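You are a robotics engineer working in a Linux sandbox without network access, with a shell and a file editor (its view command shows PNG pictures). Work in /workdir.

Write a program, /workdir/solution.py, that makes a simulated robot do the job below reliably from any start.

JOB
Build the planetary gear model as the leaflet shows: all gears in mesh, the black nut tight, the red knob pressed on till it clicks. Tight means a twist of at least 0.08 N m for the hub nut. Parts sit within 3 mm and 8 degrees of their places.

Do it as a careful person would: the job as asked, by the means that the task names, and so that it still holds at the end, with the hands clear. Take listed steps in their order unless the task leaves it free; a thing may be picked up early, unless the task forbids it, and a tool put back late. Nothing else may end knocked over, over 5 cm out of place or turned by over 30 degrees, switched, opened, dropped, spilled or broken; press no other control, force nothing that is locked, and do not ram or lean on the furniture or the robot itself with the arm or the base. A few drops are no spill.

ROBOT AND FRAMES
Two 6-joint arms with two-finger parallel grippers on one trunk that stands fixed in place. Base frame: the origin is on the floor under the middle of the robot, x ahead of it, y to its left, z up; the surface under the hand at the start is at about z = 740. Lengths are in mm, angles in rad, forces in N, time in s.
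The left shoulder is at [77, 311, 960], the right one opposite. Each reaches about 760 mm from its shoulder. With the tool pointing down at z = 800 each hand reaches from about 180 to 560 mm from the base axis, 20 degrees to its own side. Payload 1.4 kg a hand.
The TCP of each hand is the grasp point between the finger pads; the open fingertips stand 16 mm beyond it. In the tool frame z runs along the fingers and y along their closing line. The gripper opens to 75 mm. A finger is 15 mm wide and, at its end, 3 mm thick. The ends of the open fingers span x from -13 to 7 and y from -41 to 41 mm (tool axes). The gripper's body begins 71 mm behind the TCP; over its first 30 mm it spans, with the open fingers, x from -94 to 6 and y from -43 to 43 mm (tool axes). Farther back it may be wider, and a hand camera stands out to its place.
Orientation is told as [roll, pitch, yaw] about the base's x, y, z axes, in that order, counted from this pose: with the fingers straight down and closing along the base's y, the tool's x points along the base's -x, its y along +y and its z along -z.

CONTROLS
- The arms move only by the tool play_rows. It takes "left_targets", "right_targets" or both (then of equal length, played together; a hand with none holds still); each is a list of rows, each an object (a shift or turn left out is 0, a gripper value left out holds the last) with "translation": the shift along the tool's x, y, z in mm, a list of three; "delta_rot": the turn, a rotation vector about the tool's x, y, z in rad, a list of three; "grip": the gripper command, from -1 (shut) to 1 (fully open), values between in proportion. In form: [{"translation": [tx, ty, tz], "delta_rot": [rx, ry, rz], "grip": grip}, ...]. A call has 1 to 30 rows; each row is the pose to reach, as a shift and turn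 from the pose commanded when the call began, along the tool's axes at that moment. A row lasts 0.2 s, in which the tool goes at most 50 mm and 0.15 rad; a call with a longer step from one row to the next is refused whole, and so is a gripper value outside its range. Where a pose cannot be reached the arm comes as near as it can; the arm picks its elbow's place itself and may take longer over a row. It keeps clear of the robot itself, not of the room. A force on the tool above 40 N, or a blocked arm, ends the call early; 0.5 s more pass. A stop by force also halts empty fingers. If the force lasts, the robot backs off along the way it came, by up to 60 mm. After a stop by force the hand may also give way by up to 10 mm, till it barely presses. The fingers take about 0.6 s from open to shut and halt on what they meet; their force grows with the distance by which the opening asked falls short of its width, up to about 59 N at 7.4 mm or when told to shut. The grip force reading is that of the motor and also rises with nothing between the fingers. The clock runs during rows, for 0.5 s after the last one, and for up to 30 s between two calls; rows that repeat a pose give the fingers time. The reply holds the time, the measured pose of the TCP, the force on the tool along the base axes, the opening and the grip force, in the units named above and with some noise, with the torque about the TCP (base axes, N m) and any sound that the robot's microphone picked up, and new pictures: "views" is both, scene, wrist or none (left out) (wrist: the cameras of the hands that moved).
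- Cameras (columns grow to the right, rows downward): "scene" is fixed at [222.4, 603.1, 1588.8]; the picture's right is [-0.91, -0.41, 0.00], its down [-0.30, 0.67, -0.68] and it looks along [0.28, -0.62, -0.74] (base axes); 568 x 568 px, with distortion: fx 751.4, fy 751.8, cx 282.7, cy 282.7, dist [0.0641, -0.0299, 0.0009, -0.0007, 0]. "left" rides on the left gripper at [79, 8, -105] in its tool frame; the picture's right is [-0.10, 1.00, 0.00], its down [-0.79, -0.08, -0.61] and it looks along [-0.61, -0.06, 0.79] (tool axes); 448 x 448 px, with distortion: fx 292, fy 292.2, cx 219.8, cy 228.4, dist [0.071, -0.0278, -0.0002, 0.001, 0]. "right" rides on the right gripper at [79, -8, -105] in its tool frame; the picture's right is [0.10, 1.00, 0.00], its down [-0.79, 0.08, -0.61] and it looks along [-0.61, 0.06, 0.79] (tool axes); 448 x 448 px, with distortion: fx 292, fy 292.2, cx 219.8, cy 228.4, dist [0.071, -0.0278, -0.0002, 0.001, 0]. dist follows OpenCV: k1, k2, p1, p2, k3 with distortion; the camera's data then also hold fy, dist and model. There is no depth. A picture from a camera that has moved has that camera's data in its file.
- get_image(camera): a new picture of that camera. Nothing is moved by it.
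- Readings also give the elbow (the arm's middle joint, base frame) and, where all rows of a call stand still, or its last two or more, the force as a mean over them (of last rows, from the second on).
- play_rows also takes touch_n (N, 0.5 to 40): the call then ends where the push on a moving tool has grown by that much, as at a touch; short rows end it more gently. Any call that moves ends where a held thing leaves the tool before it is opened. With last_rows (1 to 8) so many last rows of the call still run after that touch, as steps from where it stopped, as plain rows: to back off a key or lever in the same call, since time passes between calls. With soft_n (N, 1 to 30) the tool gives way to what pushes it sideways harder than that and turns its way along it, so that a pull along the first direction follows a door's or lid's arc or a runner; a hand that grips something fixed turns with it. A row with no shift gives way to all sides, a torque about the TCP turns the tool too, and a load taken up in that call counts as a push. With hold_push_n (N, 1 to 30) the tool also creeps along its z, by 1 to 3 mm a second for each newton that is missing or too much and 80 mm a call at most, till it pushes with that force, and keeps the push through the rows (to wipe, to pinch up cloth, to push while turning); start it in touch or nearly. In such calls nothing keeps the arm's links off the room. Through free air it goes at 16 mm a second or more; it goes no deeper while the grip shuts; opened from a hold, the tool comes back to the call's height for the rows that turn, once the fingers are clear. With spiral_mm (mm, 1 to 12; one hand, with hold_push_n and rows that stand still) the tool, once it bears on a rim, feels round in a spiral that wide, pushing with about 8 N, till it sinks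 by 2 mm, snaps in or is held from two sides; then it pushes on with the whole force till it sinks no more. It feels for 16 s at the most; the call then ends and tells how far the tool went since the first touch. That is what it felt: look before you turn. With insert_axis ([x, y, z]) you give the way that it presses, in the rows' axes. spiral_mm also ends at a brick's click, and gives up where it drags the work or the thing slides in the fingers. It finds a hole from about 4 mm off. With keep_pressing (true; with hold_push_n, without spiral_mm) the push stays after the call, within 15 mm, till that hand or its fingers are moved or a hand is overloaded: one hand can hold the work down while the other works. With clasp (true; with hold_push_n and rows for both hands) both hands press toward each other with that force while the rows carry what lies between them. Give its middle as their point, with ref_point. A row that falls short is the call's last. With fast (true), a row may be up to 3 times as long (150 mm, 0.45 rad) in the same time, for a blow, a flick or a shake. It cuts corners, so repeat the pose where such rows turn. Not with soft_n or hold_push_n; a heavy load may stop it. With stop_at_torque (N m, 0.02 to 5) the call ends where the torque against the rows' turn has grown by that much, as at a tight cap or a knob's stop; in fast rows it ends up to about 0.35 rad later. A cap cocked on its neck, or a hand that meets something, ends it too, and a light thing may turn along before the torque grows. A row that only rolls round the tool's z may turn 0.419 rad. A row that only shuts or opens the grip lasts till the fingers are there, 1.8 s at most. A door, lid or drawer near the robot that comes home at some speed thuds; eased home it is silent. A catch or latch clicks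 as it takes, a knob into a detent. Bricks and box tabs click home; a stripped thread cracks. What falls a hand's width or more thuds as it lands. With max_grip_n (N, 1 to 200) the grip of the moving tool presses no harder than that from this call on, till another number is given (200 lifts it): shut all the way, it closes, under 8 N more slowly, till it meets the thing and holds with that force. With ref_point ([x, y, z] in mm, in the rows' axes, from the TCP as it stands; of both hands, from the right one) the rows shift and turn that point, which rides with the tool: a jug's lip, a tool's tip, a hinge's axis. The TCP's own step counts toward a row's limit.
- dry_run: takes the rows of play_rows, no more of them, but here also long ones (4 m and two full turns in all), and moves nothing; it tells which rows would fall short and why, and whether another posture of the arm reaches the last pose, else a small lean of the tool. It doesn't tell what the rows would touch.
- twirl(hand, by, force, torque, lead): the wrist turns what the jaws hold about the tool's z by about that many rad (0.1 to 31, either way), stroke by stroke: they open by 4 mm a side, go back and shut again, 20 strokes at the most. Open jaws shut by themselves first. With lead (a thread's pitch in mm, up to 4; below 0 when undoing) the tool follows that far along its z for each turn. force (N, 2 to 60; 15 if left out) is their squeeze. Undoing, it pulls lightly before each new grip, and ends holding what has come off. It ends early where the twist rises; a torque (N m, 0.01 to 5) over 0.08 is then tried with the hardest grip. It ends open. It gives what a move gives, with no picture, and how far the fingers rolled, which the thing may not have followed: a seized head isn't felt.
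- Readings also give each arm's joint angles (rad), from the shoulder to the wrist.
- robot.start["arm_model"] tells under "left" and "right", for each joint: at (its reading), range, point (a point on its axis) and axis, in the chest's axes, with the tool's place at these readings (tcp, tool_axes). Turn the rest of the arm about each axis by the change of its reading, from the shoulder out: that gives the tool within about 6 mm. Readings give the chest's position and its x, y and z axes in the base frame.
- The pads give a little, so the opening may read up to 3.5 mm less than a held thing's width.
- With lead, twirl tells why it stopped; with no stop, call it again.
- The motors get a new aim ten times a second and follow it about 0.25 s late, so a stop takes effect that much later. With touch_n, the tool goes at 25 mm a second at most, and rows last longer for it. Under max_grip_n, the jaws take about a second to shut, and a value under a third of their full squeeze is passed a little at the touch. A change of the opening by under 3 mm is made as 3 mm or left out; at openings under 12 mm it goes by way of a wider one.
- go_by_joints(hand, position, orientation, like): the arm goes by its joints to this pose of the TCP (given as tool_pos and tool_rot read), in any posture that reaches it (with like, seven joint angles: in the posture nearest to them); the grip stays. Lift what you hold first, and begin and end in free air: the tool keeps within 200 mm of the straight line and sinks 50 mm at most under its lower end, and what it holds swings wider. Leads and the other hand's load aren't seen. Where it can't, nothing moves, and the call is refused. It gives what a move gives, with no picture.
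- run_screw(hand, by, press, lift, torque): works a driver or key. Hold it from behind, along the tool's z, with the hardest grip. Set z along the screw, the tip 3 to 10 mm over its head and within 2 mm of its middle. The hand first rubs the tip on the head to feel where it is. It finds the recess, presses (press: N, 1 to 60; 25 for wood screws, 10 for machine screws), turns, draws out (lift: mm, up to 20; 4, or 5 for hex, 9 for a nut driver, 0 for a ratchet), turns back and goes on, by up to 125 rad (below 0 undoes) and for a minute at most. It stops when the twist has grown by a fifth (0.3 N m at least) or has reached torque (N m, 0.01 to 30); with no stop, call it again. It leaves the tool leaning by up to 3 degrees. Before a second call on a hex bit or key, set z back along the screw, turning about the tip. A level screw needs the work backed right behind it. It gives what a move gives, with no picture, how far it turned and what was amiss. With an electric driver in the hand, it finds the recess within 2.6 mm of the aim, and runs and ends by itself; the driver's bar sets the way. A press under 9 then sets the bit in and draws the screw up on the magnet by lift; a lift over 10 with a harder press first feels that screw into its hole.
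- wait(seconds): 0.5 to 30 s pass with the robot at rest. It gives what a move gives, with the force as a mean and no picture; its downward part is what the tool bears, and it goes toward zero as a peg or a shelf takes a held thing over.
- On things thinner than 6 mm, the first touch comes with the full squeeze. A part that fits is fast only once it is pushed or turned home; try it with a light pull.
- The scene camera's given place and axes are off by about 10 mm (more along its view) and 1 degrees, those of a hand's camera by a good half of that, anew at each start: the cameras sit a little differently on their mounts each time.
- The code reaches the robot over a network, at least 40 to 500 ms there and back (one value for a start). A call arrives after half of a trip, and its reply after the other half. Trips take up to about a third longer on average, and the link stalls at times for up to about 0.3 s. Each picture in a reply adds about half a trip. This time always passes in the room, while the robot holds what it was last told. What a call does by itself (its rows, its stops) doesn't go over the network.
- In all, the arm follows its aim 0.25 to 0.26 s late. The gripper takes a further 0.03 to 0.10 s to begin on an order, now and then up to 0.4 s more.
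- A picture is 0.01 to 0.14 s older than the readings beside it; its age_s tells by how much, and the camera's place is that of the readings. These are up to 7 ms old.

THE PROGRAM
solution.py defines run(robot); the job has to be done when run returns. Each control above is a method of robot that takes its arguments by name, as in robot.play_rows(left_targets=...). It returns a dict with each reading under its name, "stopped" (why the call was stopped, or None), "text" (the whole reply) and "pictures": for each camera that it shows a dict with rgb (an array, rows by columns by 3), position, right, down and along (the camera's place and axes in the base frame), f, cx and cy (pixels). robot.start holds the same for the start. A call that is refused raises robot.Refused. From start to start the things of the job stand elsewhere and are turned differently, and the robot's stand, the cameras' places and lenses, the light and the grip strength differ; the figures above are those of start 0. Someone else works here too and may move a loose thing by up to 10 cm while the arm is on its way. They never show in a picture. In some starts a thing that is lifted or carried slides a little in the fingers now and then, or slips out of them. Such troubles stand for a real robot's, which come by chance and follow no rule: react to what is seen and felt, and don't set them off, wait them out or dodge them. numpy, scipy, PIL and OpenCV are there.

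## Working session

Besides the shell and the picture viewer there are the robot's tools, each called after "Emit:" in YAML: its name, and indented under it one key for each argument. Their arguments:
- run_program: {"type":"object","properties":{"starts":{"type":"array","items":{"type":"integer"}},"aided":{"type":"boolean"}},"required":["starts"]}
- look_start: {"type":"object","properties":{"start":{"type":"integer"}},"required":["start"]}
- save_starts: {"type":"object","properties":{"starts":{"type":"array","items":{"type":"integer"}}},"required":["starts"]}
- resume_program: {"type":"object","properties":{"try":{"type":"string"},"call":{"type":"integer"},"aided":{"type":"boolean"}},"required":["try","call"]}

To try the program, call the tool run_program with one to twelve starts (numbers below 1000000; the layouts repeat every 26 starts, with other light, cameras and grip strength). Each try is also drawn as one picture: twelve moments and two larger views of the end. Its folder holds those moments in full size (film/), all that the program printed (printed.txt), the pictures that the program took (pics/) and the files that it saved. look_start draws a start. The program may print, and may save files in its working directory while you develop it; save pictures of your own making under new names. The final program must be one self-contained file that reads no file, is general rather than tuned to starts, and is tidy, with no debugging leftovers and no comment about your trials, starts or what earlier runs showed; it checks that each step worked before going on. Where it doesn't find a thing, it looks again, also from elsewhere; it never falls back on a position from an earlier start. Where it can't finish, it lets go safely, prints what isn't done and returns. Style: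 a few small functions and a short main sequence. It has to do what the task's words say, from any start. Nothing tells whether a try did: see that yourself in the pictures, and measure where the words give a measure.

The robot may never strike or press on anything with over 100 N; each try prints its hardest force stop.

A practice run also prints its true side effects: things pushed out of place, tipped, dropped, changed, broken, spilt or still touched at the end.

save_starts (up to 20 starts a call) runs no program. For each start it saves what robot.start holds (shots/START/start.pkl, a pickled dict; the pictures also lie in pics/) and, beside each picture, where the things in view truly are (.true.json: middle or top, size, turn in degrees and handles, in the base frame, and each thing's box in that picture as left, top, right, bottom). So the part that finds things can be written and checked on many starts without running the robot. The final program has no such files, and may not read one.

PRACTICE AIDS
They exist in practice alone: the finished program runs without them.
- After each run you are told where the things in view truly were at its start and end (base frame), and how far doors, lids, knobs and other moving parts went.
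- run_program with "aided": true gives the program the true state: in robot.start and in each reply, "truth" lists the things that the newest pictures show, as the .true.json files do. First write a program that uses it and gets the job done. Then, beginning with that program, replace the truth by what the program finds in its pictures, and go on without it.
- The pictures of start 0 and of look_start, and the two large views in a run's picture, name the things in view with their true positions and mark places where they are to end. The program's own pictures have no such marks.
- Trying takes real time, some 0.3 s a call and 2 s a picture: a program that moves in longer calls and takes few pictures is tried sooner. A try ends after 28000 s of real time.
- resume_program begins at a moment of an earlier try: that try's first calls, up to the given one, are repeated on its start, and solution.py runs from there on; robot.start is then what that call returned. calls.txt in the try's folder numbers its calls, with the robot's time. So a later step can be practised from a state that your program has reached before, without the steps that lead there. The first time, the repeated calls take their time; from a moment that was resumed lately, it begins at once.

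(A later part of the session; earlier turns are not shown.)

```bash
cd /workdir; cat src/f_arm.py src/g_bench.py
```

```text
# ---------------------------------------------------------------- one arm

FRICTION = np.array([8.5, 26, 18, 15, 15, 14]) / 1000  # rad by which a joint trails its command
BACKLASH = np.array([3.1, 1.7, 0.5, 0.4, 1.7, 1.9]) / 1000  # rad by which it trails its own reading
RUN_UP = np.array([8, 20, 15, 20, 14, 14]) / 1000  # rad that it needs to settle into sliding one way
STIFFNESS = np.array([80, 80, 80, 10, 10, 10]) * 1000.0  # N mm per rad
AHEAD = joints_of(np.zeros(3), flat(300, 0, -60) @ DOWN)[0]


class Mishap(Exception):
    """A step went wrong in a way that calls for a fresh look."""


class Arm:
    """Moves one hand by its joints, and knows where it truly is from the readings and what its camera taught it."""

    def __init__(self, robot, side):
        self.robot, self.side, self.sign = robot, side, 1 if side == "left" else -1
        self.told_foot = np.array(robot.start["chest position"]) + [60, 300 * self.sign, 0]
        self.grip, self.weight, self.load, self.hold, self.parked, self.clicks = 1.0, 0.0, None, None, False, 0
        self.note(robot.start)
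        self.aim, self.unsure, self.partner, self.trim = self.read, True, None, np.zeros((2, 6))
        picture = robot.start["pictures"][side]
        self.wood = wood_in(picture["rgb"][:len(picture["rgb"]) // 3])
        self.told_mount = self.seen_mount = inv(self.read) @ View(picture, self.wood).pose
        self.correct(np.zeros(15))

    def correct(self, errors):
        """Allows for these errors of the joints' readings, the camera's mount and the foot's place.
        Straight ahead of the shoulder, those of the joints turn the tool without shifting it."""
        self.errors, self.offsets, self.mount = errors, errors[:6], nudged(np.eye(4), errors[6:12]) @ self.seen_mount
        self.foot = self.told_foot + errors[12:] + (tool_of(self.told_foot, AHEAD) - tool_of(self.told_foot, AHEAD + self.offsets))[:3, 3]

    def note(self, reply):
        self.reply, self.opening = reply, reply[self.side + "_opening"]
        rotation = Rotation.from_euler("xyz", reply[self.side + "_tool_rot"]).as_matrix()
        self.read = pose(reply[self.side + "_tool_pos"], rotation) @ DOWN
        self.clicks += "snap" in reply["text"] or "click" in reply["text"]

    @property
    def joints(self):
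        read, aim = joints_of(self.told_foot, np.array([self.read, self.aim]))[0]
        return read + self.offsets + sag(read) + BACKLASH * np.tanh(4 * (read - aim) / FRICTION)

    @property
    def tool(self):
        return tool_of(self.foot, self.joints)

    def solve(self, frame):
        """The joints for a tool frame; beyond the arm's reach, the tool leans outward till it gets there."""
        x, y = unit(frame[:2, 3] - self.foot[:2])
        joints, room = joints_of(self.foot, np.array([nudged(frame, [0, 0, 0, y * lean, -x * lean, 0]) for lean in np.arange(0, 0.8, 0.02)]))
        return np.clip(joints[(room > 0).argmax()], LOW_LIMITS, HIGH_LIMITS)

    def look(self):
        view = View(self.robot.get_image(camera=self.side)["pictures"][self.side], self.wood)
        self.read = view.pose @ inv(self.told_mount)
        view.arm, view.joints, view.opening = self, self.joints - self.offsets, self.opening
        self.place(view)
        keep(view)  # dev
        return view

    def place(self, view):
        view.tool = tool_of(self.foot, view.joints + self.offsets)
        view.pose, view.blockers = view.tool @ self.mount, [(fingers(view.opening), view.tool), (BODY, view.tool)]

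    def own(self, view):
        """The view in the tool's frame."""
        view = copy(view)
        view.pose, view.blockers = self.mount, [(mesh, np.eye(4)) for mesh, _ in view.blockers]
        return view

    def steps(self, start, end):
        """Tool frames from start to end, both joints, each within a row's limits of the one before."""
        step = gap(tool_of(self.told_foot, start), tool_of(self.told_foot, end))
        if length(step[:3]) < 48 and length(step[3:]) < 0.145:
            return [tool_of(self.told_foot, end)]
        return self.steps(start, (start + end) / 2) + self.steps((start + end) / 2, end)

    def send(self, targets):
        """Plays these rows, and tells why they ended early if they did. After a stop, neither arm's aim is known."""
        self.note(self.robot.play_rows(**{self.side + "_targets": targets}))
        remark(self.reply)  # dev
        if self.reply["stopped"]:
            self.unsure = self.partner.unsure = True
        elif "out of reach" in self.reply["text"]:
            self.unsure = True
            return "out of reach"
        return self.reply["stopped"]

    def take_aim(self):
        """Commands the pose that the arm is in, so that its aim is known again."""
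        self.note(self.robot.wait(seconds=0.5))
        self.aim, (position, orientation, like) = self.read, (self.reply[self.side + key] for key in ("_tool_pos", "_tool_rot", "_joint angles"))
        with suppress(self.robot.Refused):
            self.note(self.robot.go_by_joints(hand=self.side, position=position, orientation=orientation, like=like))
            self.unsure = bool(self.reply["stopped"])
            self.partner.unsure |= self.unsure
        log("   resync", self.side, self.unsure, gap(self.aim, self.read)); remark(self.reply)  # dev

    def play(self, rows, push=0.0):
        """Commands these joints, a row each, pushing down with so many newtons; raises Mishap at an early end."""
        if self.unsure:
            self.take_aim()
        loads = self.weight - np.broadcast_to(push, len(rows))
        rows = [row - self.offsets - sag(row) + (load and load * levers(row, PAD) / STIFFNESS) for row, load in zip(rows, loads)]
        rows = [joints_of(self.told_foot, self.aim)[0], *np.clip(rows, LOW_LIMITS - 0.05, HIGH_LIMITS + 0.06)]
        frames, self.parked = [frame for pair in zip(rows, rows[1:]) for frame in self.steps(*pair)], False
        for first in range(0, len(frames), 30):
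            steps, self.aim = inv(self.aim) @ frames[first:first + 30], frames[:first + 30][-1]
            trouble = self.send([{"translation": list(step[:3, 3]), "delta_rot": list(turn_of(step)), "grip": self.grip} for step in steps])
            if trouble:
                self.aim = self.read
                raise Mishap(trouble)

    def open(self, opening):
        self.grip = float(np.clip(opening / 37.5 - 1, -1, 1))
        if self.send([{"grip": self.grip}]):
            self.send([{"grip": self.grip}])

    def follow(self, frames, push=0.0):
        """Moves through the frames, a row each, with each joint's command ahead by its friction."""
        last, lead, rows = self.joints, np.zeros(6), []
        for joints in map(self.solve, frames):
            lead, last = np.clip(lead + 4 * (joints - last), -FRICTION, FRICTION), joints
            rows.append(joints + lead)
        self.play(rows + rows[-1:], np.pad(np.broadcast_to(push, len(rows)), (0, 1), "edge"))

    def glide(self, goal, pace=12.0):
        start = self.tool
        step = gap(start, goal)
        count = int(max(length(step[:3]) / pace, length(step[3:]) / 0.08)) + 2
        self.follow([nudged(start, step * share) for share in np.arange(1, count + 1) / count])

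    def rise(self, height, pace=12.0):
        self.glide(raised(self.tool, height), pace)

    def sink(self, goal, rise=12, depth=0):
        """Backs up, then comes down through the goal and on by depth, with every joint sliding its own fixed way
        so that friction repeats itself. Gives the joints wanted at the end, and the trim for that way."""
        heights = np.r_[np.linspace(rise, 0, 9), -np.linspace(0, depth, int(depth / 4 + 1.9))[1:], -depth]
        path = np.array([self.solve(raised(goal, height)) for height in heights])
        way = np.array([1, 1, 1 if path[8, 2] > path[0, 2] else -1, -1, -1, 1])
        trim = self.trim[int(way[2] > 0)]
        fade = np.maximum(1 - (1 - heights[:, None] / rise) * [1.6, 1, 1, 1, 1.6, 1.6], 0)
        path -= way * np.maximum(RUN_UP - way * (path[8] - path[0]), 0) * fade
        self.play([path[0] - way * FRICTION] * 2 + list(path + way * FRICTION + trim))
        return path[-1], trim

    def land(self, goal, within=2.0, rise=12):
        """Comes to rest on a goal in free air, and learns from the miss."""
        for _ in range(3):
            wanted, trim = self.sink(goal, rise)
            miss = gap(self.tool, goal)
            if length(miss[:3]) < 7:
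                trim[:] = np.clip(trim + 0.4 * (wanted - self.joints), -0.02, 0.02)
            log("   land", miss[:3], np.degrees(miss[3:]), (self.joints - wanted) * 1000, trim * 1000)  # dev
            if length(miss[:3] * [1, 1, 0.5]) < within:
                break

    def points(self):
        """Points of the hand and its load, in the tool's frame."""
        return np.r_[hand_points(self.opening), carry(self.hold, self.load.kind.points)] if self.load else hand_points(self.opening)

    def travel(self, goal, parts, floor=70):
        """Goes to the goal by the joints, as high as the parts on the way require; on long ways, floor mm up at least."""
        relief, points = Relief([part for part in parts if part is not self.load], 15), self.points()
        start, end = self.joints, self.solve(goal)
        ends = gap(self.tool, goal)
        relief.heights = np.maximum(relief.heights + 15, TABLE + floor * (length(ends[:2]) > 60))
        count = int(max(length(ends[:3]) / 36, np.abs(end - start).max() / 0.1, length(ends[3:]) / 0.11)) + 3
        frames = [tool_of(self.foot, joints) for joints in np.linspace(start, end, count)]
        needs = ndimage.maximum_filter1d(np.maximum([-relief.headroom(carry(frame, points)) for frame in frames], 0), 3)
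        lifts = np.minimum(np.maximum.accumulate(needs), np.maximum.accumulate(needs[::-1])[::-1])
        rows = [self.solve(raised(frame, lift)) for frame, lift in zip(frames, lifts)]
        if lifts[0] > 3:
            self.rise(lifts[0])
        leads = FRICTION * np.clip((end - start) * 20, -1, 1)
        self.play([row + leads for row in rows[1:] + rows[-1:]])
        if lifts[-1] > 3:
            self.glide(goal)


# ---------------------------------------------------------------- finding things

LYING = [4, 4, 3, 0.012, 0.012, 0.15]  # the doubt about a part that lies on the table
ARM_DOUBT = np.r_[0.007, 0.006, 0.006, 0.045, 0.035, 0.045, [0.5] * 3, [0.007] * 3, 3, 3, 2]  # that about an arm's errors
COUNTS = {RACK: 1, PLANET: 3, SUN: 1, RING: 1, KEEPER: 1, CRANK: 1, NUT: 1, KNOB: 1, BEARING: 3}


def viewpoints(arm, point, distance, parts, yaws=(0, -0.5, 0.5, -1, 1, -1.4, 1.4), pitches=(0, 0.2, 0.4, 0.6, 0.8)):
    """Free tool frames from which the point shows in the middle of the picture's open half, plainest first."""
    heading, frames = np.arctan2(*(point - arm.foot)[1::-1]), []
    relief, points = Relief([part for part in parts if part is not arm.load], 15), arm.points()
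    for yaw, pitch in sorted(((yaw, pitch) for yaw in yaws for pitch in pitches), key=lambda pair: abs(pair[0]) + 1.5 * abs(pair[1])):
        frame = pose(point) @ flat(yaw=heading + yaw) @ tipped(-pitch) @ DOWN @ pose(np.array([0.33, 0, -0.94]) * distance - arm.mount[:3, 3])
        if joints_of(arm.foot, frame)[1] > 0.05 and off_trunk(frame) > 15 and relief.headroom(carry(frame, points)) > 20:
            frames.append(frame)
    return frames


def calibrate(arms, groups):
    """Corrects the arms so that all sightings of the base agree. A group holds the sightings of one place, each as
    (view, the base's frame in the camera's). Gives the last place; or None, and changes nothing, if they don't agree."""
    guesses, before = [group[0][0].pose @ group[0][1] for group in groups], [arm.errors for arm in arms]

    def places(values):
        return [flat(*guess[:2, 3] + 30 * part[:2], TABLE, yaw_of(guess) + 0.2 * part[2]) for guess, part in zip(guesses, values[30:].reshape(-1, 3))]

    def misfit(values):
        for arm, errors in zip(arms, values[:30].reshape(2, 15) * ARM_DOUBT):
            arm.correct(errors)
        gaps = np.ravel([gap(place, tool_of(view.arm.foot, view.joints + view.arm.offsets) @ view.arm.mount @ seen) * [1, 1, 1, 200, 200, 200]
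                         for place, group in zip(places(values), groups) for view, seen in group])
        return np.r_[values, gaps / (1 + gaps ** 2 / 2) ** 0.25]

    values = least_squares(misfit, np.zeros(30 + 3 * len(groups)), max_nfev=30).x
    spread = np.percentile(np.abs(misfit(values)[-6 * len(groups[-1]):]), 70)
    log("calibrated %.2f %.1f" % (spread, np.abs(values).max()), [a.errors * ([1e3] * 6 + [1] * 3 + [1e3] * 3 + [1] * 3) for a in arms], truly(Part(BASE, places(values)[-1])))  # dev
    if spread < 1.5 and np.abs(values).max() < 4.5:
        return places(values)[-1]
    for arm, errors in zip(arms, before):
        arm.correct(errors)


def find_fingers(arm, views):
    """Corrects the camera's mount by where the open fingers show in its pictures."""
    views = [arm.own(view) for view in views if view.arm is arm]
    for view in views:
        view.blockers = [(BODY, flat(20))]
    frame, support = fit(views, fingers(views[0].opening), np.eye(4), [6, 6, 6, 0.002, 0.002, 0.002], widths=(12, 8) + WIDE)
    log("fingers", frame[:3, 3], support)  # dev
    if support < FOUND:
        raise Mishap(f"the {arm.side} camera doesn't show the fingers")
    arm.seen_mount = inv(frame) @ arm.seen_mount
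    arm.correct(arm.errors)


def table_in(views):
    """Which cells of a relief are table: the outline round the largest patch of wood."""
    colours = np.array([top_view(view, Relief.CORNER, np.array(Relief.SHAPE) // 4, TABLE, 4) for view in views])
    patches = ndimage.label(ndimage.binary_opening(2 * (colours == WOOD).sum(0) > (colours < 9).sum(0), iterations=3))[0]
    cells = np.argwhere(patches == np.bincount(patches.ravel())[1:].argmax() + 1)
    return cv2.fillConvexPoly(np.zeros(Relief.SHAPE, np.uint8), cv2.convexHull(4 * cells[:, ::-1].astype(np.int32)), 1)


def bearing_rests(rack, point):
    """How a bearing seen near this point may lie at the rack: on a peg, leaning on a post, on the strip or beside it."""
    x, y = carry(inv(rack), point)[:2]
    post = min(POSTS, key=lambda post: abs(post[0] - x))
    distance, rests = np.hypot(x - post[0], y), []
    if distance < 13:
        rests.append(flat(*post, 12))
    if 6 < distance < 24:
        rests.append(flat(*post, 0, np.arctan2(y, x - post[0])) @ flat(14, 0, 8.8) @ tipped(0.37))
    if distance > 12:
        rests.append(flat(x, y, 5 if abs(x) < 75 and abs(y) < 18 else 0))
    return [rack @ rest for rest in rests]


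class Bench:
    """The two arms and what is known of the things on the table."""

    def __init__(self, robot):
        self.robot, self.arms = robot, [Arm(robot, "right"), Arm(robot, "left")]
        self.arms[1].partner, self.arms[0].partner = self.arms
        self.parts, self.sightings, self.base, self.table = [], [], None, None
        TRUTH["bench"] = self  # dev

    def all(self, kind):
        return [part for part in self.parts if part.kind is kind]

    def others(self, part):
        """The things that stay where they are when this one is carried."""
        return [other for other in self.parts if other is not part and (part is not self.base or other.seat is None)]

    def around(self, part):
        """The meshes that may hide a part."""
        loads = [arm.load for arm in self.arms]
        return [other.placed for other in self.parts if other not in (part, *loads) and not other.lost
                and length(other.centre - part.centre) < 30 + other.kind.radius + part.kind.radius]

    def within_reach(self, point):
        cell = np.clip((point[:2] - Relief.CORNER).astype(int), 0, np.subtract(Relief.SHAPE, 1))
        return self.table[tuple(cell)] and point[0] > 190 and any(length((point - arm.foot)[:2]) < 790 for arm in self.arms)

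    def go(self, arm, goal):
        self.park(arm.partner)
        arm.travel(goal, self.parts)

    def look_from(self, arm, frame):
        """A picture from this tool frame, or from as near to it as the arm came."""
        with suppress(Mishap):
            self.go(arm, frame)
        return arm.look()

    def park(self, arm):
        if not arm.parked:
            arm.travel(flat(*arm.foot[:2], 0, arm.sign * 0.6) @ flat(270, 0, 940) @ DOWN, self.parts)
            arm.parked = True

    def overview(self):
        views = []
        for arm in self.arms:
            arm.open(75)
            for swing, reach, pitch in [(-0.25, 290, 0), (-0.25, 430, 0.4), (0.25, 430, 0.4), (0.7, 430, 0.4), (0.85, 300, 0), (0.3, 290, 0)]:
                views.append(self.look_from(arm, flat(*arm.foot[:2], 0, -arm.sign * swing) @ flat(reach, 0, 950) @ tipped(-pitch) @ DOWN))
        return views

    def views_of(self, point, distance, count):
        """Pictures of a point from a few sides, by the nearer arm."""
        arm = min(self.arms, key=lambda arm: length(arm.foot - point))
        arm.open(75)
        frames = next((frames for extra in (0, 50, 120) if (frames := viewpoints(arm, point, distance + extra, self.parts))), [])
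        return [self.look_from(arm, frame) for frame in frames[:3 * count:3]]

    def spot(self, views, kind, known=()):
        """The likeliest places of a kind in the views, apart from each other and from the known places, best first."""
        found, taken = [], list(known)
        for view in views:
            axis = view.pose[:3, :3] @ [0, -0.35, 1]
            centre = view.pose[:3, 3] + axis * (TABLE - view.pose[2, 3]) / axis[2]
            for rest in raised(np.array(kind.rests), TABLE):
                for score, frame in search(view, kind, rest, centre, 340, 2.5, count=COUNTS.get(kind, 1) + 2):
                    middle = carry(frame, kind.middle)
                    if score > 0.35 and self.within_reach(middle):
                        found.append(search(view, kind, rest, middle, 30 + kind.radius, 1.5)[0])
        found.sort(key=lambda item: -item[0])
        log("spot", kind.name, [("%.2f" % s, carry(f, kind.middle)[:2].round()) for s, f in found[:6]])  # dev
        frames = []
        for score, frame in found:
            middle = carry(frame, kind.middle)
            if score > 0.45 and self.within_reach(middle) and all(length((middle - other)[:2]) > 35 for other in taken):
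                frames.append(frame)
                taken.append(middle)
        return frames

    def varied_views(self, arm):
        """Pictures of the base from postures that differ as much as they can."""
        arm.open(75)
        for distance in 240, 300, 370:
            frames = viewpoints(arm, self.base.centre - [0, 0, 12], distance, self.parts, pitches=(-0.3, 0, 0.25, 0.5, 0.7))
            if len(frames) > 5:
                break
        joints, chosen = joints_of(arm.foot, np.reshape(frames, (-1, 4, 4)))[0], [0][:len(frames)]
        while len(chosen) < min(7, len(frames)):
            chosen.append(length((joints[:, None] - joints[chosen]) * [1, 1, 1, 1, 1, 0.5]).min(1).argmax())
        for index in sorted(chosen, key=lambda index: joints[index, 5] + joints[index, 4]):
            yield self.look_from(arm, frames[index])

    def learn_arms(self):
        """Calibrates both arms on the bare base; tells whether their sightings of it agree."""
        group = []
        for view in (view for arm in self.arms for view in self.varied_views(arm)):
            guesses = [frame for score, frame in search(view, BASE, flat(z=TABLE), self.base.centre, 190, 2, count=2) if score > 0.3]
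            found = [fit_part([view], BASE, guess, [15, 15, 15, 0.08, 0.08, 0.1], widths=(12, 8, 8) + WIDE) for guess in [*guesses, self.base.frame]]
            frame, support = max(found, key=lambda item: item[1] - (tilt_of(item[0]) > 0.17))
            log("sight", view.number, frame[:3, 3], np.degrees(turn_of(frame)), "%.2f" % support, ["%.2f" % s for _, s in found])  # dev
            if support > 0.44 and tilt_of(frame) <= 0.17:
                group.append((view, inv(view.pose) @ frame))
                self.set_base(on_table(frame))
        frame = calibrate(self.arms, self.sightings + [group]) if len(group) > 5 else None
        if frame is not None:
            self.set_base(frame)
            self.sightings.append(group)
        return frame is not None

    def find_bearings(self, views, guesses=()):
        """The frames of the bearings at the rack, clearest first."""
        rack, found = self.all(RACK)[0], []
        frame, support = fit_part(views, RACK, rack.frame, [6, 6, 4, 0.012, 0.012, 0.05], widths=(8,) + WIDE)
        log("rack", frame[:3, 3], np.degrees(turn_of(frame)), "%.2f" % support)  # dev
        if support > FOUND:
            rack.frame = frame
        darks = [frame for _, frame in search(views[-1], BEARING, raised(rack.frame, 9), rack.centre, 105, 1.0, [BLACK], 6)]
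        for rest in (rest for dark in [*darks, *guesses] for rest in bearing_rests(rack.frame, dark[:3, 3])):
            tilt = 0.1 if tilt_of(inv(rack.frame) @ rest) > 0.1 else 0.02
            found.append(fit(views, BEARING.mesh, rest, [3, 3, 0.7, tilt, tilt, 0.01], [rack.placed], WIDE))
        frames = []
        for frame, support in sorted(found, key=lambda item: -item[1]):
            if all(length((frame - other)[:2, 3]) > 17 for other in frames) and shows(views[-1], BEARING, frame, support, [rack.placed]):
                frames.append(frame)
                log("  bearing", frame[:3, 3], np.degrees(tilt_of(frame)).round(), "%.2f" % support, truly(Part(BEARING, frame)))  # dev
        return frames

    def at_rack(self, part):
        return part.kind is BEARING and any((np.abs(carry(inv(rack.frame), part.centre)[:2]) < [88, 31]).all() for rack in self.all(RACK))

    def notice(self, view, part):
        """Finds a loose part in the view, up to a hand's width from where it was; tells how far it has gone."""
        kind, old = part.kind, part.centre
        if self.at_rack(part):
            frames = [frame for frame in self.find_bearings([view], [part.frame]) if length(frame[:3, 3] - old) < 20]
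        else:
            frames, others = [], self.lookalikes(part)
            guesses = [(score - length(carry(frame, kind.middle) - old) / 500, frame) for rest in kind.rests
                       for score, frame in search(view, kind, raised(rest, TABLE), old, 125 + kind.radius, 1.5, count=len(others) + 1)
                       if score > 0.3 and self.within_reach(carry(frame, kind.middle))
                       and all(length((carry(frame, kind.middle) - other)[:2]) > kind.radius + 5 for other in others)]
            guesses = [frame for _, frame in sorted(guesses, key=lambda item: -item[0])[:2]]
            for frame in guesses + [on_table(part.frame)] * (not part.lost):
                frames.append(fit_part([view], kind, frame, self.doubt(part), self.around(part)))
            log("  notice", kind.name, ["%.2f" % s for _, s in frames])  # dev
            frames = [frame for frame, support in sorted(frames, key=lambda item: -item[1])
                      if support > FOUND and shows(view, kind, frame, support, self.around(part))]
        if not frames:
            return np.inf
        part.frame, part.lost = turned_like(kind, frames[0], part.frame), False
        log("  noticed", view.number, kind.name, part.centre, part.centre - old, truly(part))  # dev
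        return length((part.centre - old)[:2])

    def doubt(self, part):
        return np.add(LYING, [0, 0, 0, 0.05, 0.05, 0] if part.kind is KNOB or tilt_of(part.frame) > 0.1 else 0)

    def locate(self, view, part):
        return self.sight_base(view) if part is self.base else self.notice(view, part)

    def lookalikes(self, part):
        """The middles of the known parts that might be taken for this one."""
        return [other.centre for other in self.parts if other is not part and not other.lost
                and (other.kind is part.kind or {other.kind, part.kind} == {BEARING, NUT})]

    def guesses(self, part):
        """Frames in which a lost part may lie: where it was, near there, at the rack, or anywhere on the table."""
        known, spot = self.lookalikes(part), part.centre * [1, 1, 0] + [0, 0, TABLE]
        yield part.frame
        yield from self.spot(self.views_of(spot, 270, 2), part.kind, known)[:3]
        if part.kind is BEARING:
            yield from self.racked(known)
        yield from self.spot(self.overview(), part.kind, known)[:3]

    def racked(self, known=()):
        """The frames of the bearings at the rack, apart from those at the known places."""
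        rack = self.all(RACK)[0]
        views = [] if rack.lost else self.views_of(rack.centre, 200, 2)
        if not views or self.notice(views[0], rack) > 25:
            self.seek(rack)
            views = self.views_of(rack.centre, 200, 2)
        return [frame for frame in self.find_bearings(views) if all(length(frame[:3, 3] - place) > 15 for place in known)]

    def seek(self, part):
        for part.frame in self.guesses(part):
            if any(self.locate(view, part) < np.inf for view in self.views_of(part.centre, 170 + part.kind.radius, 1)):
                return
        raise Mishap(f"the {part.kind.name} is nowhere to be seen")

    def set_base(self, frame):
        self.base.frame = frame
        for part in self.parts:
            if part.seat is not None:
                part.frame = frame @ part.seat

    def sight_base(self, view):
        """Places the base, and all that is built on it, by this view; tells how far it has gone."""
        old, found = self.base.frame, []
        held = [(view.arm.load.kind.mesh, view.tool @ view.arm.hold)] if view.arm.load else []
        fast = [part for part in self.all(KEEPER) if part.home]
        mesh = joined([(BASE.mesh, np.eye(4))] + [(KEEPER.mesh, part.seat) for part in fast])
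        for moved in False, True:
            guess = on_table(old)
            if moved:
                guess = search(view, BASE, flat(z=TABLE), old[:3, 3], 220, 2, list(range(1, 9)))[0][1]
                guess = guess @ flat(yaw=np.pi / 2 * np.round(yaw_of(inv(guess) @ old) / (np.pi / 2)))
            others = held + [(part.kind.mesh, guess @ part.seat) for part in self.parts if part.seat is not None and part not in (view.arm.load, *fast)]
            found.append(fit([view], mesh, guess, [6, 6, 4, 0.001, 0.001, 0.03], others, (8,) + WIDE))
            log("  base", view.number, gap(old, found[-1][0]) * [1, 1, 1, 57, 57, 57], "%.2f" % found[-1][1])  # dev
            if found[-1][1] > FOUND:
                break
        frame, support = max(found, key=lambda item: item[1])
        self.base.lost = support < FOUND - 0.08
        if self.base.lost:
            return np.inf
        self.set_base(frame)
        return length((frame - old)[:2, 3])

    def settle(self, view, part, heights=(0,), turns=1):
        """Finds a built-in part over its seat, from these heights and so many turns, and notes how it is turned.
        Tells how far it stands over the seat; infinite if it doesn't show."""
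        kind, seat = part.kind, self.base.frame @ part.seat
        tilt = 0.04 if kind is CRANK else 0.02
        doubt = [0.4 + (kind is RING), 0.4 + (kind is RING), 3 if len(heights) > 1 else 0.7, tilt, tilt, 0.15]
        others = self.around(part) + ([(view.arm.load.kind.mesh, view.tool @ view.arm.hold)] if view.arm.load else [])
        tries = [fit([view], kind.mesh, seat @ flat(z=height, yaw=yaw), doubt, others, WIDE[1:3]) for height in heights for yaw in circle(turns, kind.same)]
        frame, support = fit([view], kind.mesh, max(tries, key=lambda found: found[1])[0], doubt, others, WIDE[2:])
        log("  settle", view.number, kind.name, gap(seat, frame) * [1, 1, 1, 57, 57, 57], "%.2f" % support, "col %.2f" % colour_share(view, kind, frame, others), truly(Part(kind, frame)))  # dev
        if not shows(view, kind, frame, support, others):
            return np.inf
        part.frame, part.seat = frame, part.seat @ flat(yaw=yaw_of(inv(seat) @ frame))
        return gap(seat, frame)[2]

    def survey(self):
        """Calibrates the arms on the base and finds the other parts; one that doesn't show is marked as lost."""
        views = self.overview()
        for arm in self.arms:
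            find_fingers(arm, views)
        for view in views:
            view.arm.place(view)
        self.table = table_in(views)
        for frame in self.spot(views, BASE)[:2]:
            self.base = Part(BASE, frame)
            self.parts = [self.base]
            if self.learn_arms() or self.learn_arms():
                break
        else:
            raise Mishap("the base wasn't found")
        for view in views:
            view.arm.place(view)
        self.table = table_in(views)
        for kind, count in COUNTS.items():
            frames = self.racked() if kind is BEARING else self.spot(views, kind)
            self.parts += [Part(kind, frame) for frame in frames[:count]]
            self.parts += [Part(kind, flat(480, 0, TABLE), lost=True) for _ in range(count - len(frames))]
        return True
```

```bash
cd /workdir; cat src/h_plan.py src/i_work.py
```

```text
# ---------------------------------------------------------------- choosing the hand, the grip and the place

Grip = namedtuple("Grip", "frame width fits")  # the tool's frame in the part's; whether it will do for building in
Move = namedtuple("Move", "arm grip goal final")
PITCHES = np.array([0, 0.25, 0.45, 0.6, 0.72, 0.82])
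PLAY = 16  # mm by which the fingers open wider than the part


def grips(width, spots, fits=True, pitches=PITCHES, frame=np.eye(4)):
    """Grips with the pads' middle at each (x, y, z, yaw), the tool pitched about the line on which they close."""
    return [Grip(frame @ flat(*spot) @ tipped(-pitch) @ DOWN @ pose(-PAD), width, fits and abs(pitch) < 0.3)
            for spot in spots for pitch in pitches]


def all_round(x, y, z, count=24, start=0.0):
    return [(x, y, z, start + yaw) for yaw in circle(count)]


LAID = inv(KNOB.rests[0])
RIGHTING = grips(18.8, [(6, 0, 9.4, np.pi)], False, [0.72], LAID)[0]  # a grip by which the lying knob can be stood up
GRIPS = {
    BASE: grips(7.6, all_round(0, 0, 57)),
    BEARING: grips(21, all_round(0, 0, 6.5)),
    PLANET: grips(39.7, all_round(0, 0, 8, 12, np.pi / 12)),
    SUN: grips(20, all_round(0, 0, 23)) + grips(18, all_round(0, 0, 31), False, (0.9, 1.0)),
    RING: grips(13.4, [spot for angle in circle(18) + np.pi / 36 for spot in all_round(57.9 * np.cos(angle), 57.9 * np.sin(angle), 8, 2, angle + np.pi / 2)]),
    KEEPER: [grip for skew in (0, -0.35, 0.35) for x, y in PINS for grip in grips(19, all_round(x, y, 5.5, 2, np.arctan2(y, x) + skew), not skew)],
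    CRANK: grips(26, all_round(0, 0, 5.5, 2)) + grips(6, all_round(52, 0, 16), False),
    NUT: grips(27.4, all_round(0, 0, 11)),
    KNOB: (grips(18.8, all_round(0, 0, 19)) + grips(18.8, all_round(6, 0, 9.4, 2), False, np.r_[PITCHES, -PITCHES[1:4]], LAID)
           + grips(26, all_round(0, 0, 9, 2, np.pi / 2), False, frame=LAID)),
}


def strain(arm, tools, spare=0.04):
    """How awkward each of these tool frames is for the arm; infinite if it can't come down on it with some rad to spare."""
    (joints, room), high, trunk = joints_of(arm.foot, tools), joints_of(arm.foot, raised(tools, 25))[1], off_trunk(tools)
    cost = 2 * np.arccos(np.clip(-tools[..., 2, 2], -1, 1)) + 0.15 * np.abs(joints[..., 5]) + 2 * np.maximum(0.35 - room, 0)
    return np.where((np.minimum(room, high) > spare) & (trunk > 12), cost + np.maximum(40 - trunk, 0) / 60, np.inf)


def crowding(reliefs, tool, openings):
    """How close the hand comes to other things there, by a narrow and a wide relief; infinite if it would touch."""
    points = carry(tool, np.concatenate([hand_points(opening) for opening in openings]))
    narrow, wide = (relief.headroom(points) for relief in reliefs)
    return np.inf if narrow < -3.5 else 0.6 * (wide < -3.5)


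def best_move(bench, arms, part, goals, costs, final, spare=0.04):
    """The easiest way for one of the arms to take the part to one of the goals, or None."""
    reliefs, options, sunk = [Relief(bench.others(part), margin) for margin in (3, 8)], [], part.sunk
    for arm, grip in product(arms, GRIPS[part.kind]):
        tool = part.frame @ grip.frame
        cost = strain(arm, tool) if grip.fits or not final else np.inf
        if cost < np.inf and len(goals):
            way = gap(arm.tool, tool)
            cost += 6 * abs(tool[2, 1]) + 0.1 * length(way[3:]) + 0.2 * arm.parked - (length(way[:2]) < 25 and length(way[3:]) < 0.07)
            cost += crowding(reliefs, raised(tool, sunk), (grip.width, grip.width + PLAY))
            totals = cost + costs + strain(arm, goals @ grip.frame, spare) * (1 + final)
            options += [(totals[index], Move(arm, grip, goals[index], final)) for index in totals.argsort()[:24]]
    best, found = np.inf, None
    for cost, move in sorted(options, key=lambda option: option[0]):
        if cost >= best:
            break
        cost += crowding(reliefs, move.goal @ move.grip.frame, (move.grip.width, move.grip.width + 10))
        if cost < best:
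            best, found = cost, move
    if found: log("plan", part.kind.name, found.arm.side, "final" if final else found.goal[:3, 3], "cost %.2f" % best, "tilt %.2f" % tilt_of(part.frame @ found.grip.frame @ DOWN), "rolls", [joints_of(found.arm.foot, f @ found.grip.frame)[0][5].round(1) for f in (part.frame, found.goal)])  # dev
    return found


def clear_of_trunk(frames):
    """Whether a base in each of these frames leaves the hand room at all its pins."""
    return (frames[..., 0, :2] @ np.transpose(PINS)).min(-1) + frames[..., 0, 3] > 291


def builders(bench):
    """The arms that reach all over the base with the fingers pointing down."""
    return [arm for arm in bench.arms if 250 < length((bench.base.centre - arm.foot)[:2]) < 435 and clear_of_trunk(bench.base.frame)]


def free_places(bench, part, rests, arms):
    """Frames in which the part would lie on bare table, handy for one of these arms; and what speaks against each."""
    bare = (Relief(bench.others(part), 0).heights == TABLE) * bench.table
    cells = np.mgrid[0:480:20, 200:1200:20].reshape(2, -1).T
    room = cv2.distanceTransform(bare, cv2.DIST_L2, 5)[tuple(cells.T)] - part.kind.radius
    spots = cells + Relief.CORNER
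    strays, ways = np.array([np.abs(length(spots - arm.foot[:2]) - 350) for arm in arms]), length(spots - part.centre[:2])
    costs = strays.min(0) / 100 + np.maximum((110 if part.kind is KNOB else 50) - room, 0) / 30 + ways / 1000 + (ways < 40)
    if part is bench.base:
        costs += np.minimum(strays.max(0), 100) / 50
    good = np.flatnonzero((room > (8 if part is bench.base else 22)) & (strays.min(0) < 75) & (spots[:, 0] > 240))
    good = good[costs[good].argsort()[:150]]
    middle = pose(-part.kind.middle * [1, 1, 0])
    turns = [flat(yaw=yaw) @ middle @ rest for yaw in circle(12) for rest in rests]
    frames = (np.array([flat(*spot, TABLE) for spot in spots[good]]).reshape(-1, 1, 4, 4) @ turns).reshape(-1, 4, 4)
    keep = clear_of_trunk(flat(-8) @ frames) | (part is not bench.base)
    return frames[keep], np.repeat(costs[good], len(turns))[keep]


def next_move(bench, arms, part, seats):
    """Straight to a seat if a grip allows it; else to a place on the table from which one will, upright if that can be done."""
    takers, lying = len(seats) and builders(bench) or bench.arms, tilt_of(part.frame) > 1
    move = best_move(bench, arms, part, seats, 0, True, 0.28 if builders(bench) else 0.04)
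    choices = [([np.eye(4)], [grip for grip in GRIPS[part.kind] if grip.fits]), (part.kind.rests[:1], [RIGHTING])]
    for rests, later in choices[:1 + lying]:
        if not move:
            goals, costs = free_places(bench, part, rests, takers)
            costs += 3 * np.min([strain(arm, goals @ grip.frame) for arm in takers for grip in later], 0)
            move = best_move(bench, arms, part, goals, costs, False)
    return move


def best_drag(bench, arms, part):
    """The arm, and the tool frames from and to which its shut fingertips can drag the part nearer: they come down
    beyond its hub and catch on that, or in its hole."""
    reliefs, points = [Relief(bench.others(part), margin) for margin in (3, 8)], part.points
    axis = part.centre if tilt_of(part.frame) > 1 else part.frame[:3, 3]
    radii, options, lift = length((points - axis)[:, :2]), [], [0, 0, part.sunk]
    for arm, side, lean, aside in product(arms, (-1, 1), np.arange(0.6, 1.2, 0.05), (0, -0.4, 0.4, -0.8, 0.8)):
        top = flat(*axis[:2], points[radii < radii.min() + 4, 2].max(), np.arctan2(*(axis - arm.foot)[1::-1]))
        start = top @ flat(17 - radii.min()) @ tipped(-lean) @ flat(yaw=side * np.pi / 2) @ DOWN @ flat(-1, 0, -16)
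        shift, cost = top[:3, :3] @ [-70 * np.cos(aside), 70 * np.sin(aside), 0], strain(arm, start)
        if cost < np.inf:
            cost += 2 * abs(aside) + 0.1 * length(gap(arm.tool, start)[3:])
            cost += 3 * (min(reliefs[1].headroom(points + lift + share * shift) for share in (0.5, 1)) < -5)
            cost += sum(crowding(reliefs, pose(lift + share * shift) @ start, (0,)) for share in (0, 0.5, 1))
        options.append((cost, arm, start, pose(shift) @ start))
    cost, *drag = min(options, key=lambda option: option[0])
    log("drag", part.kind.name, drag[0].side, "cost %.2f" % cost, "tilt %.2f" % tilt_of(drag[1] @ DOWN))  # dev
    if cost == np.inf:
        part.lost = True
        raise Mishap(f"the {part.kind.name} is out of reach")
    return drag


# ---------------------------------------------------------------- picking up and setting down

BASE_WEIGHT = 7.0


def review(bench, view, part):
    """Finds the part and its loose neighbours in the view; tells how far the part has gone."""
    for other in bench.parts:
        if other is not part and other.seat is None and length(other.centre - part.centre) < 70 + other.kind.radius + part.kind.radius:
            if other.kind not in (RACK, BEARING) and not other.lost and (np.abs(view.project(other.centre) - view.centre) < 190).all():
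                bench.locate(view, other)
                other.lost = False
    gone = bench.locate(view, part)
    if gone == np.inf:
        part.lost = True
        raise Mishap(f"the {part.kind.name} isn't where it was")
    return gone


def draw_near(bench, part):
    """Drags a part that no grip reaches toward the robot; if it stays behind, tries a little to either side."""
    arm, start, _ = best_drag(bench, bench.arms, part)
    arm.open(0)
    bench.go(arm, raised(start, 60))
    for aside in 0, -3.5, 3.5:
        if review(bench, arm.look(), part) > 30:
            return
        start = best_drag(bench, [arm], part)[1]
        bench.go(arm, raised(start, 25))
        arm.land(raised(start, 15), within=4)
        if review(bench, arm.look(), part) > 12:
            return
        start, end = np.array(best_drag(bench, [arm], part)[1:]) @ flat(aside)
        arm.sink(start, 15)
        log("   drag from", aside, gap(start, arm.tool)); arm.look()  # dev
        arm.follow([start] * 3 + [nudged(start, gap(start, end) * share) for share in np.linspace(0, 1, 24) ** 1.3], 2)
        log("   drag to", gap(end, arm.tool))  # dev
        arm.rise(50)
    review(bench, arm.look(), part)


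def grasp(arm, part, grip, rise=18):
    """Comes down round the part from rise mm above, and shuts the fingers on it."""
    goal = part.frame @ grip.frame
    for _ in range(3):
        arm.sink(goal, rise)
        miss = gap(arm.tool, goal)
        log("   sink", miss[:3], np.degrees(miss[3:]))  # dev
        if length(miss[:2]) < 2.2 and abs(miss[2]) < 3:
            break
    if length(miss[:3]) > 7:
        raise Mishap(f"the fingers don't get round the {part.kind.name}")
    arm.open(0)
    log("   shut", arm.opening, grip.width)  # dev
    if abs(arm.opening + 1 - grip.width) > 3.5:
        part.lost = part.seat is None
        arm.open(grip.width + PLAY)
        raise Mishap(f"the fingers missed the {part.kind.name}")
    arm.load, arm.hold = part, inv(arm.tool) @ part.frame
    arm.hold[1, 3] -= (arm.hold @ grip.frame)[1, 3]


def take(bench, part, seats):
    """Picks the part up with a grip that suits its next move, and gives that move; or only drags it nearer."""
    arms = bench.arms
    for height in 65, 28, 28, 28:
        move = next_move(bench, arms, part, seats) or next_move(bench, [arm for arm in bench.arms if arm not in arms], part, seats)
        if not move:
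            return draw_near(bench, part)
        arm, grip = move[:2]
        arm.open(grip.width + PLAY)
        bench.go(arm, raised(part.frame @ grip.frame, height))
        gone = review(bench, arm.look(), part)
        arms = [arm] if gone < 30 else bench.arms
        if height < 65 and gone < 8:
            break
    else:
        raise Mishap(f"the {part.kind.name} keeps moving")
    arm.land(raised(part.frame @ grip.frame, 20), within=3)
    grasp(arm, part, grip)
    arm.weight = BASE_WEIGHT * (part is bench.base)
    arm.rise(25, pace=6)
    return move


def check_hold(arm, view):
    """Measures how the load sits in the fingers."""
    if arm.opening < 3:
        raise Mishap(f"the {arm.load.kind.name} has slipped out")
    mesh, tries = joined([(arm.load.kind.mesh, inv(pose(PAD)) @ arm.hold)]), []
    for doubt, widths in ([2, 0.6, 1.2, 0.012, 0.03, 0.05], WIDE), ([5, 0.6, 4, 0.012, 0.12, 0.05], (12, 8) + WIDE):
        tries.append(fit([arm.own(view)], mesh, pose(PAD), doubt, widths=widths))
        log("  hold", view.number, gap(pose(PAD), tries[-1][0]) * [1, 1, 1, 57, 57, 57], "%.2f" % tries[-1][1])  # dev
        if tries[0][1] > FOUND:
            break
    frame, support = tries[-1] if tries[-1][1] > tries[0][1] + 0.06 else tries[0]
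    if support > 0.2:
        arm.hold = frame @ inv(pose(PAD)) @ arm.hold


def let_go(arm):
    part, arm.load, arm.weight = arm.load, None, 0.0
    if part:
        part.frame = arm.tool @ arm.hold
    with suppress(Mishap):
        arm.follow([raised(arm.tool, 0.5)])
    arm.open(min(arm.opening + 10, 75))
    arm.rise(35, pace=6)


def put_down(bench, arm, goal):
    """Sets the load on the table."""
    part = arm.load
    bench.go(arm, raised(goal @ inv(arm.hold), 35))
    if part is not bench.base:
        check_hold(arm, arm.look())
    arm.sink(goal @ inv(arm.hold), 20, depth=5)
    if arm.weight:
        arm.weight = 0.0
        arm.follow([goal @ inv(arm.hold)] * 5, np.linspace(-BASE_WEIGHT, 1, 5))
    log("   put", gap(arm.tool @ arm.hold, goal))  # dev
    let_go(arm)
    part.frame = on_table(part.frame)
    if part is bench.base:
        bench.set_base(part.frame)


def shift_base(bench):
    """Carries the base by its shaft to where an arm can build on it, and calibrates the arms there."""
    move = take(bench, bench.base, [])
    if move:
        put_down(bench, move.arm, move.goal)
        bench.learn_arms()


def recover(bench):
    """After a mishap: sets down what is still held, notes where anything fell, and lifts the hands clear."""
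    for arm in bench.arms:
        part = arm.load
        if part:
            arm.open(0)
        if part and arm.opening < 3:
            frame, arm.load, arm.weight = arm.tool @ arm.hold, None, 0.0
            part.frame, part.lost = on_table(frame), part.seat is None
        elif part and part.seat is None:
            arm.rise(20)
            goals, costs = free_places(bench, part, [part.kind.rests[0] if tilt_of(arm.tool @ arm.hold) > 1 else np.eye(4)], [arm])
            put_down(bench, arm, goals[(costs + strain(arm, goals @ inv(arm.hold))).argmin()])
        if arm.load or arm.tool[2, 3] < TABLE + 110:
            let_go(arm)
```

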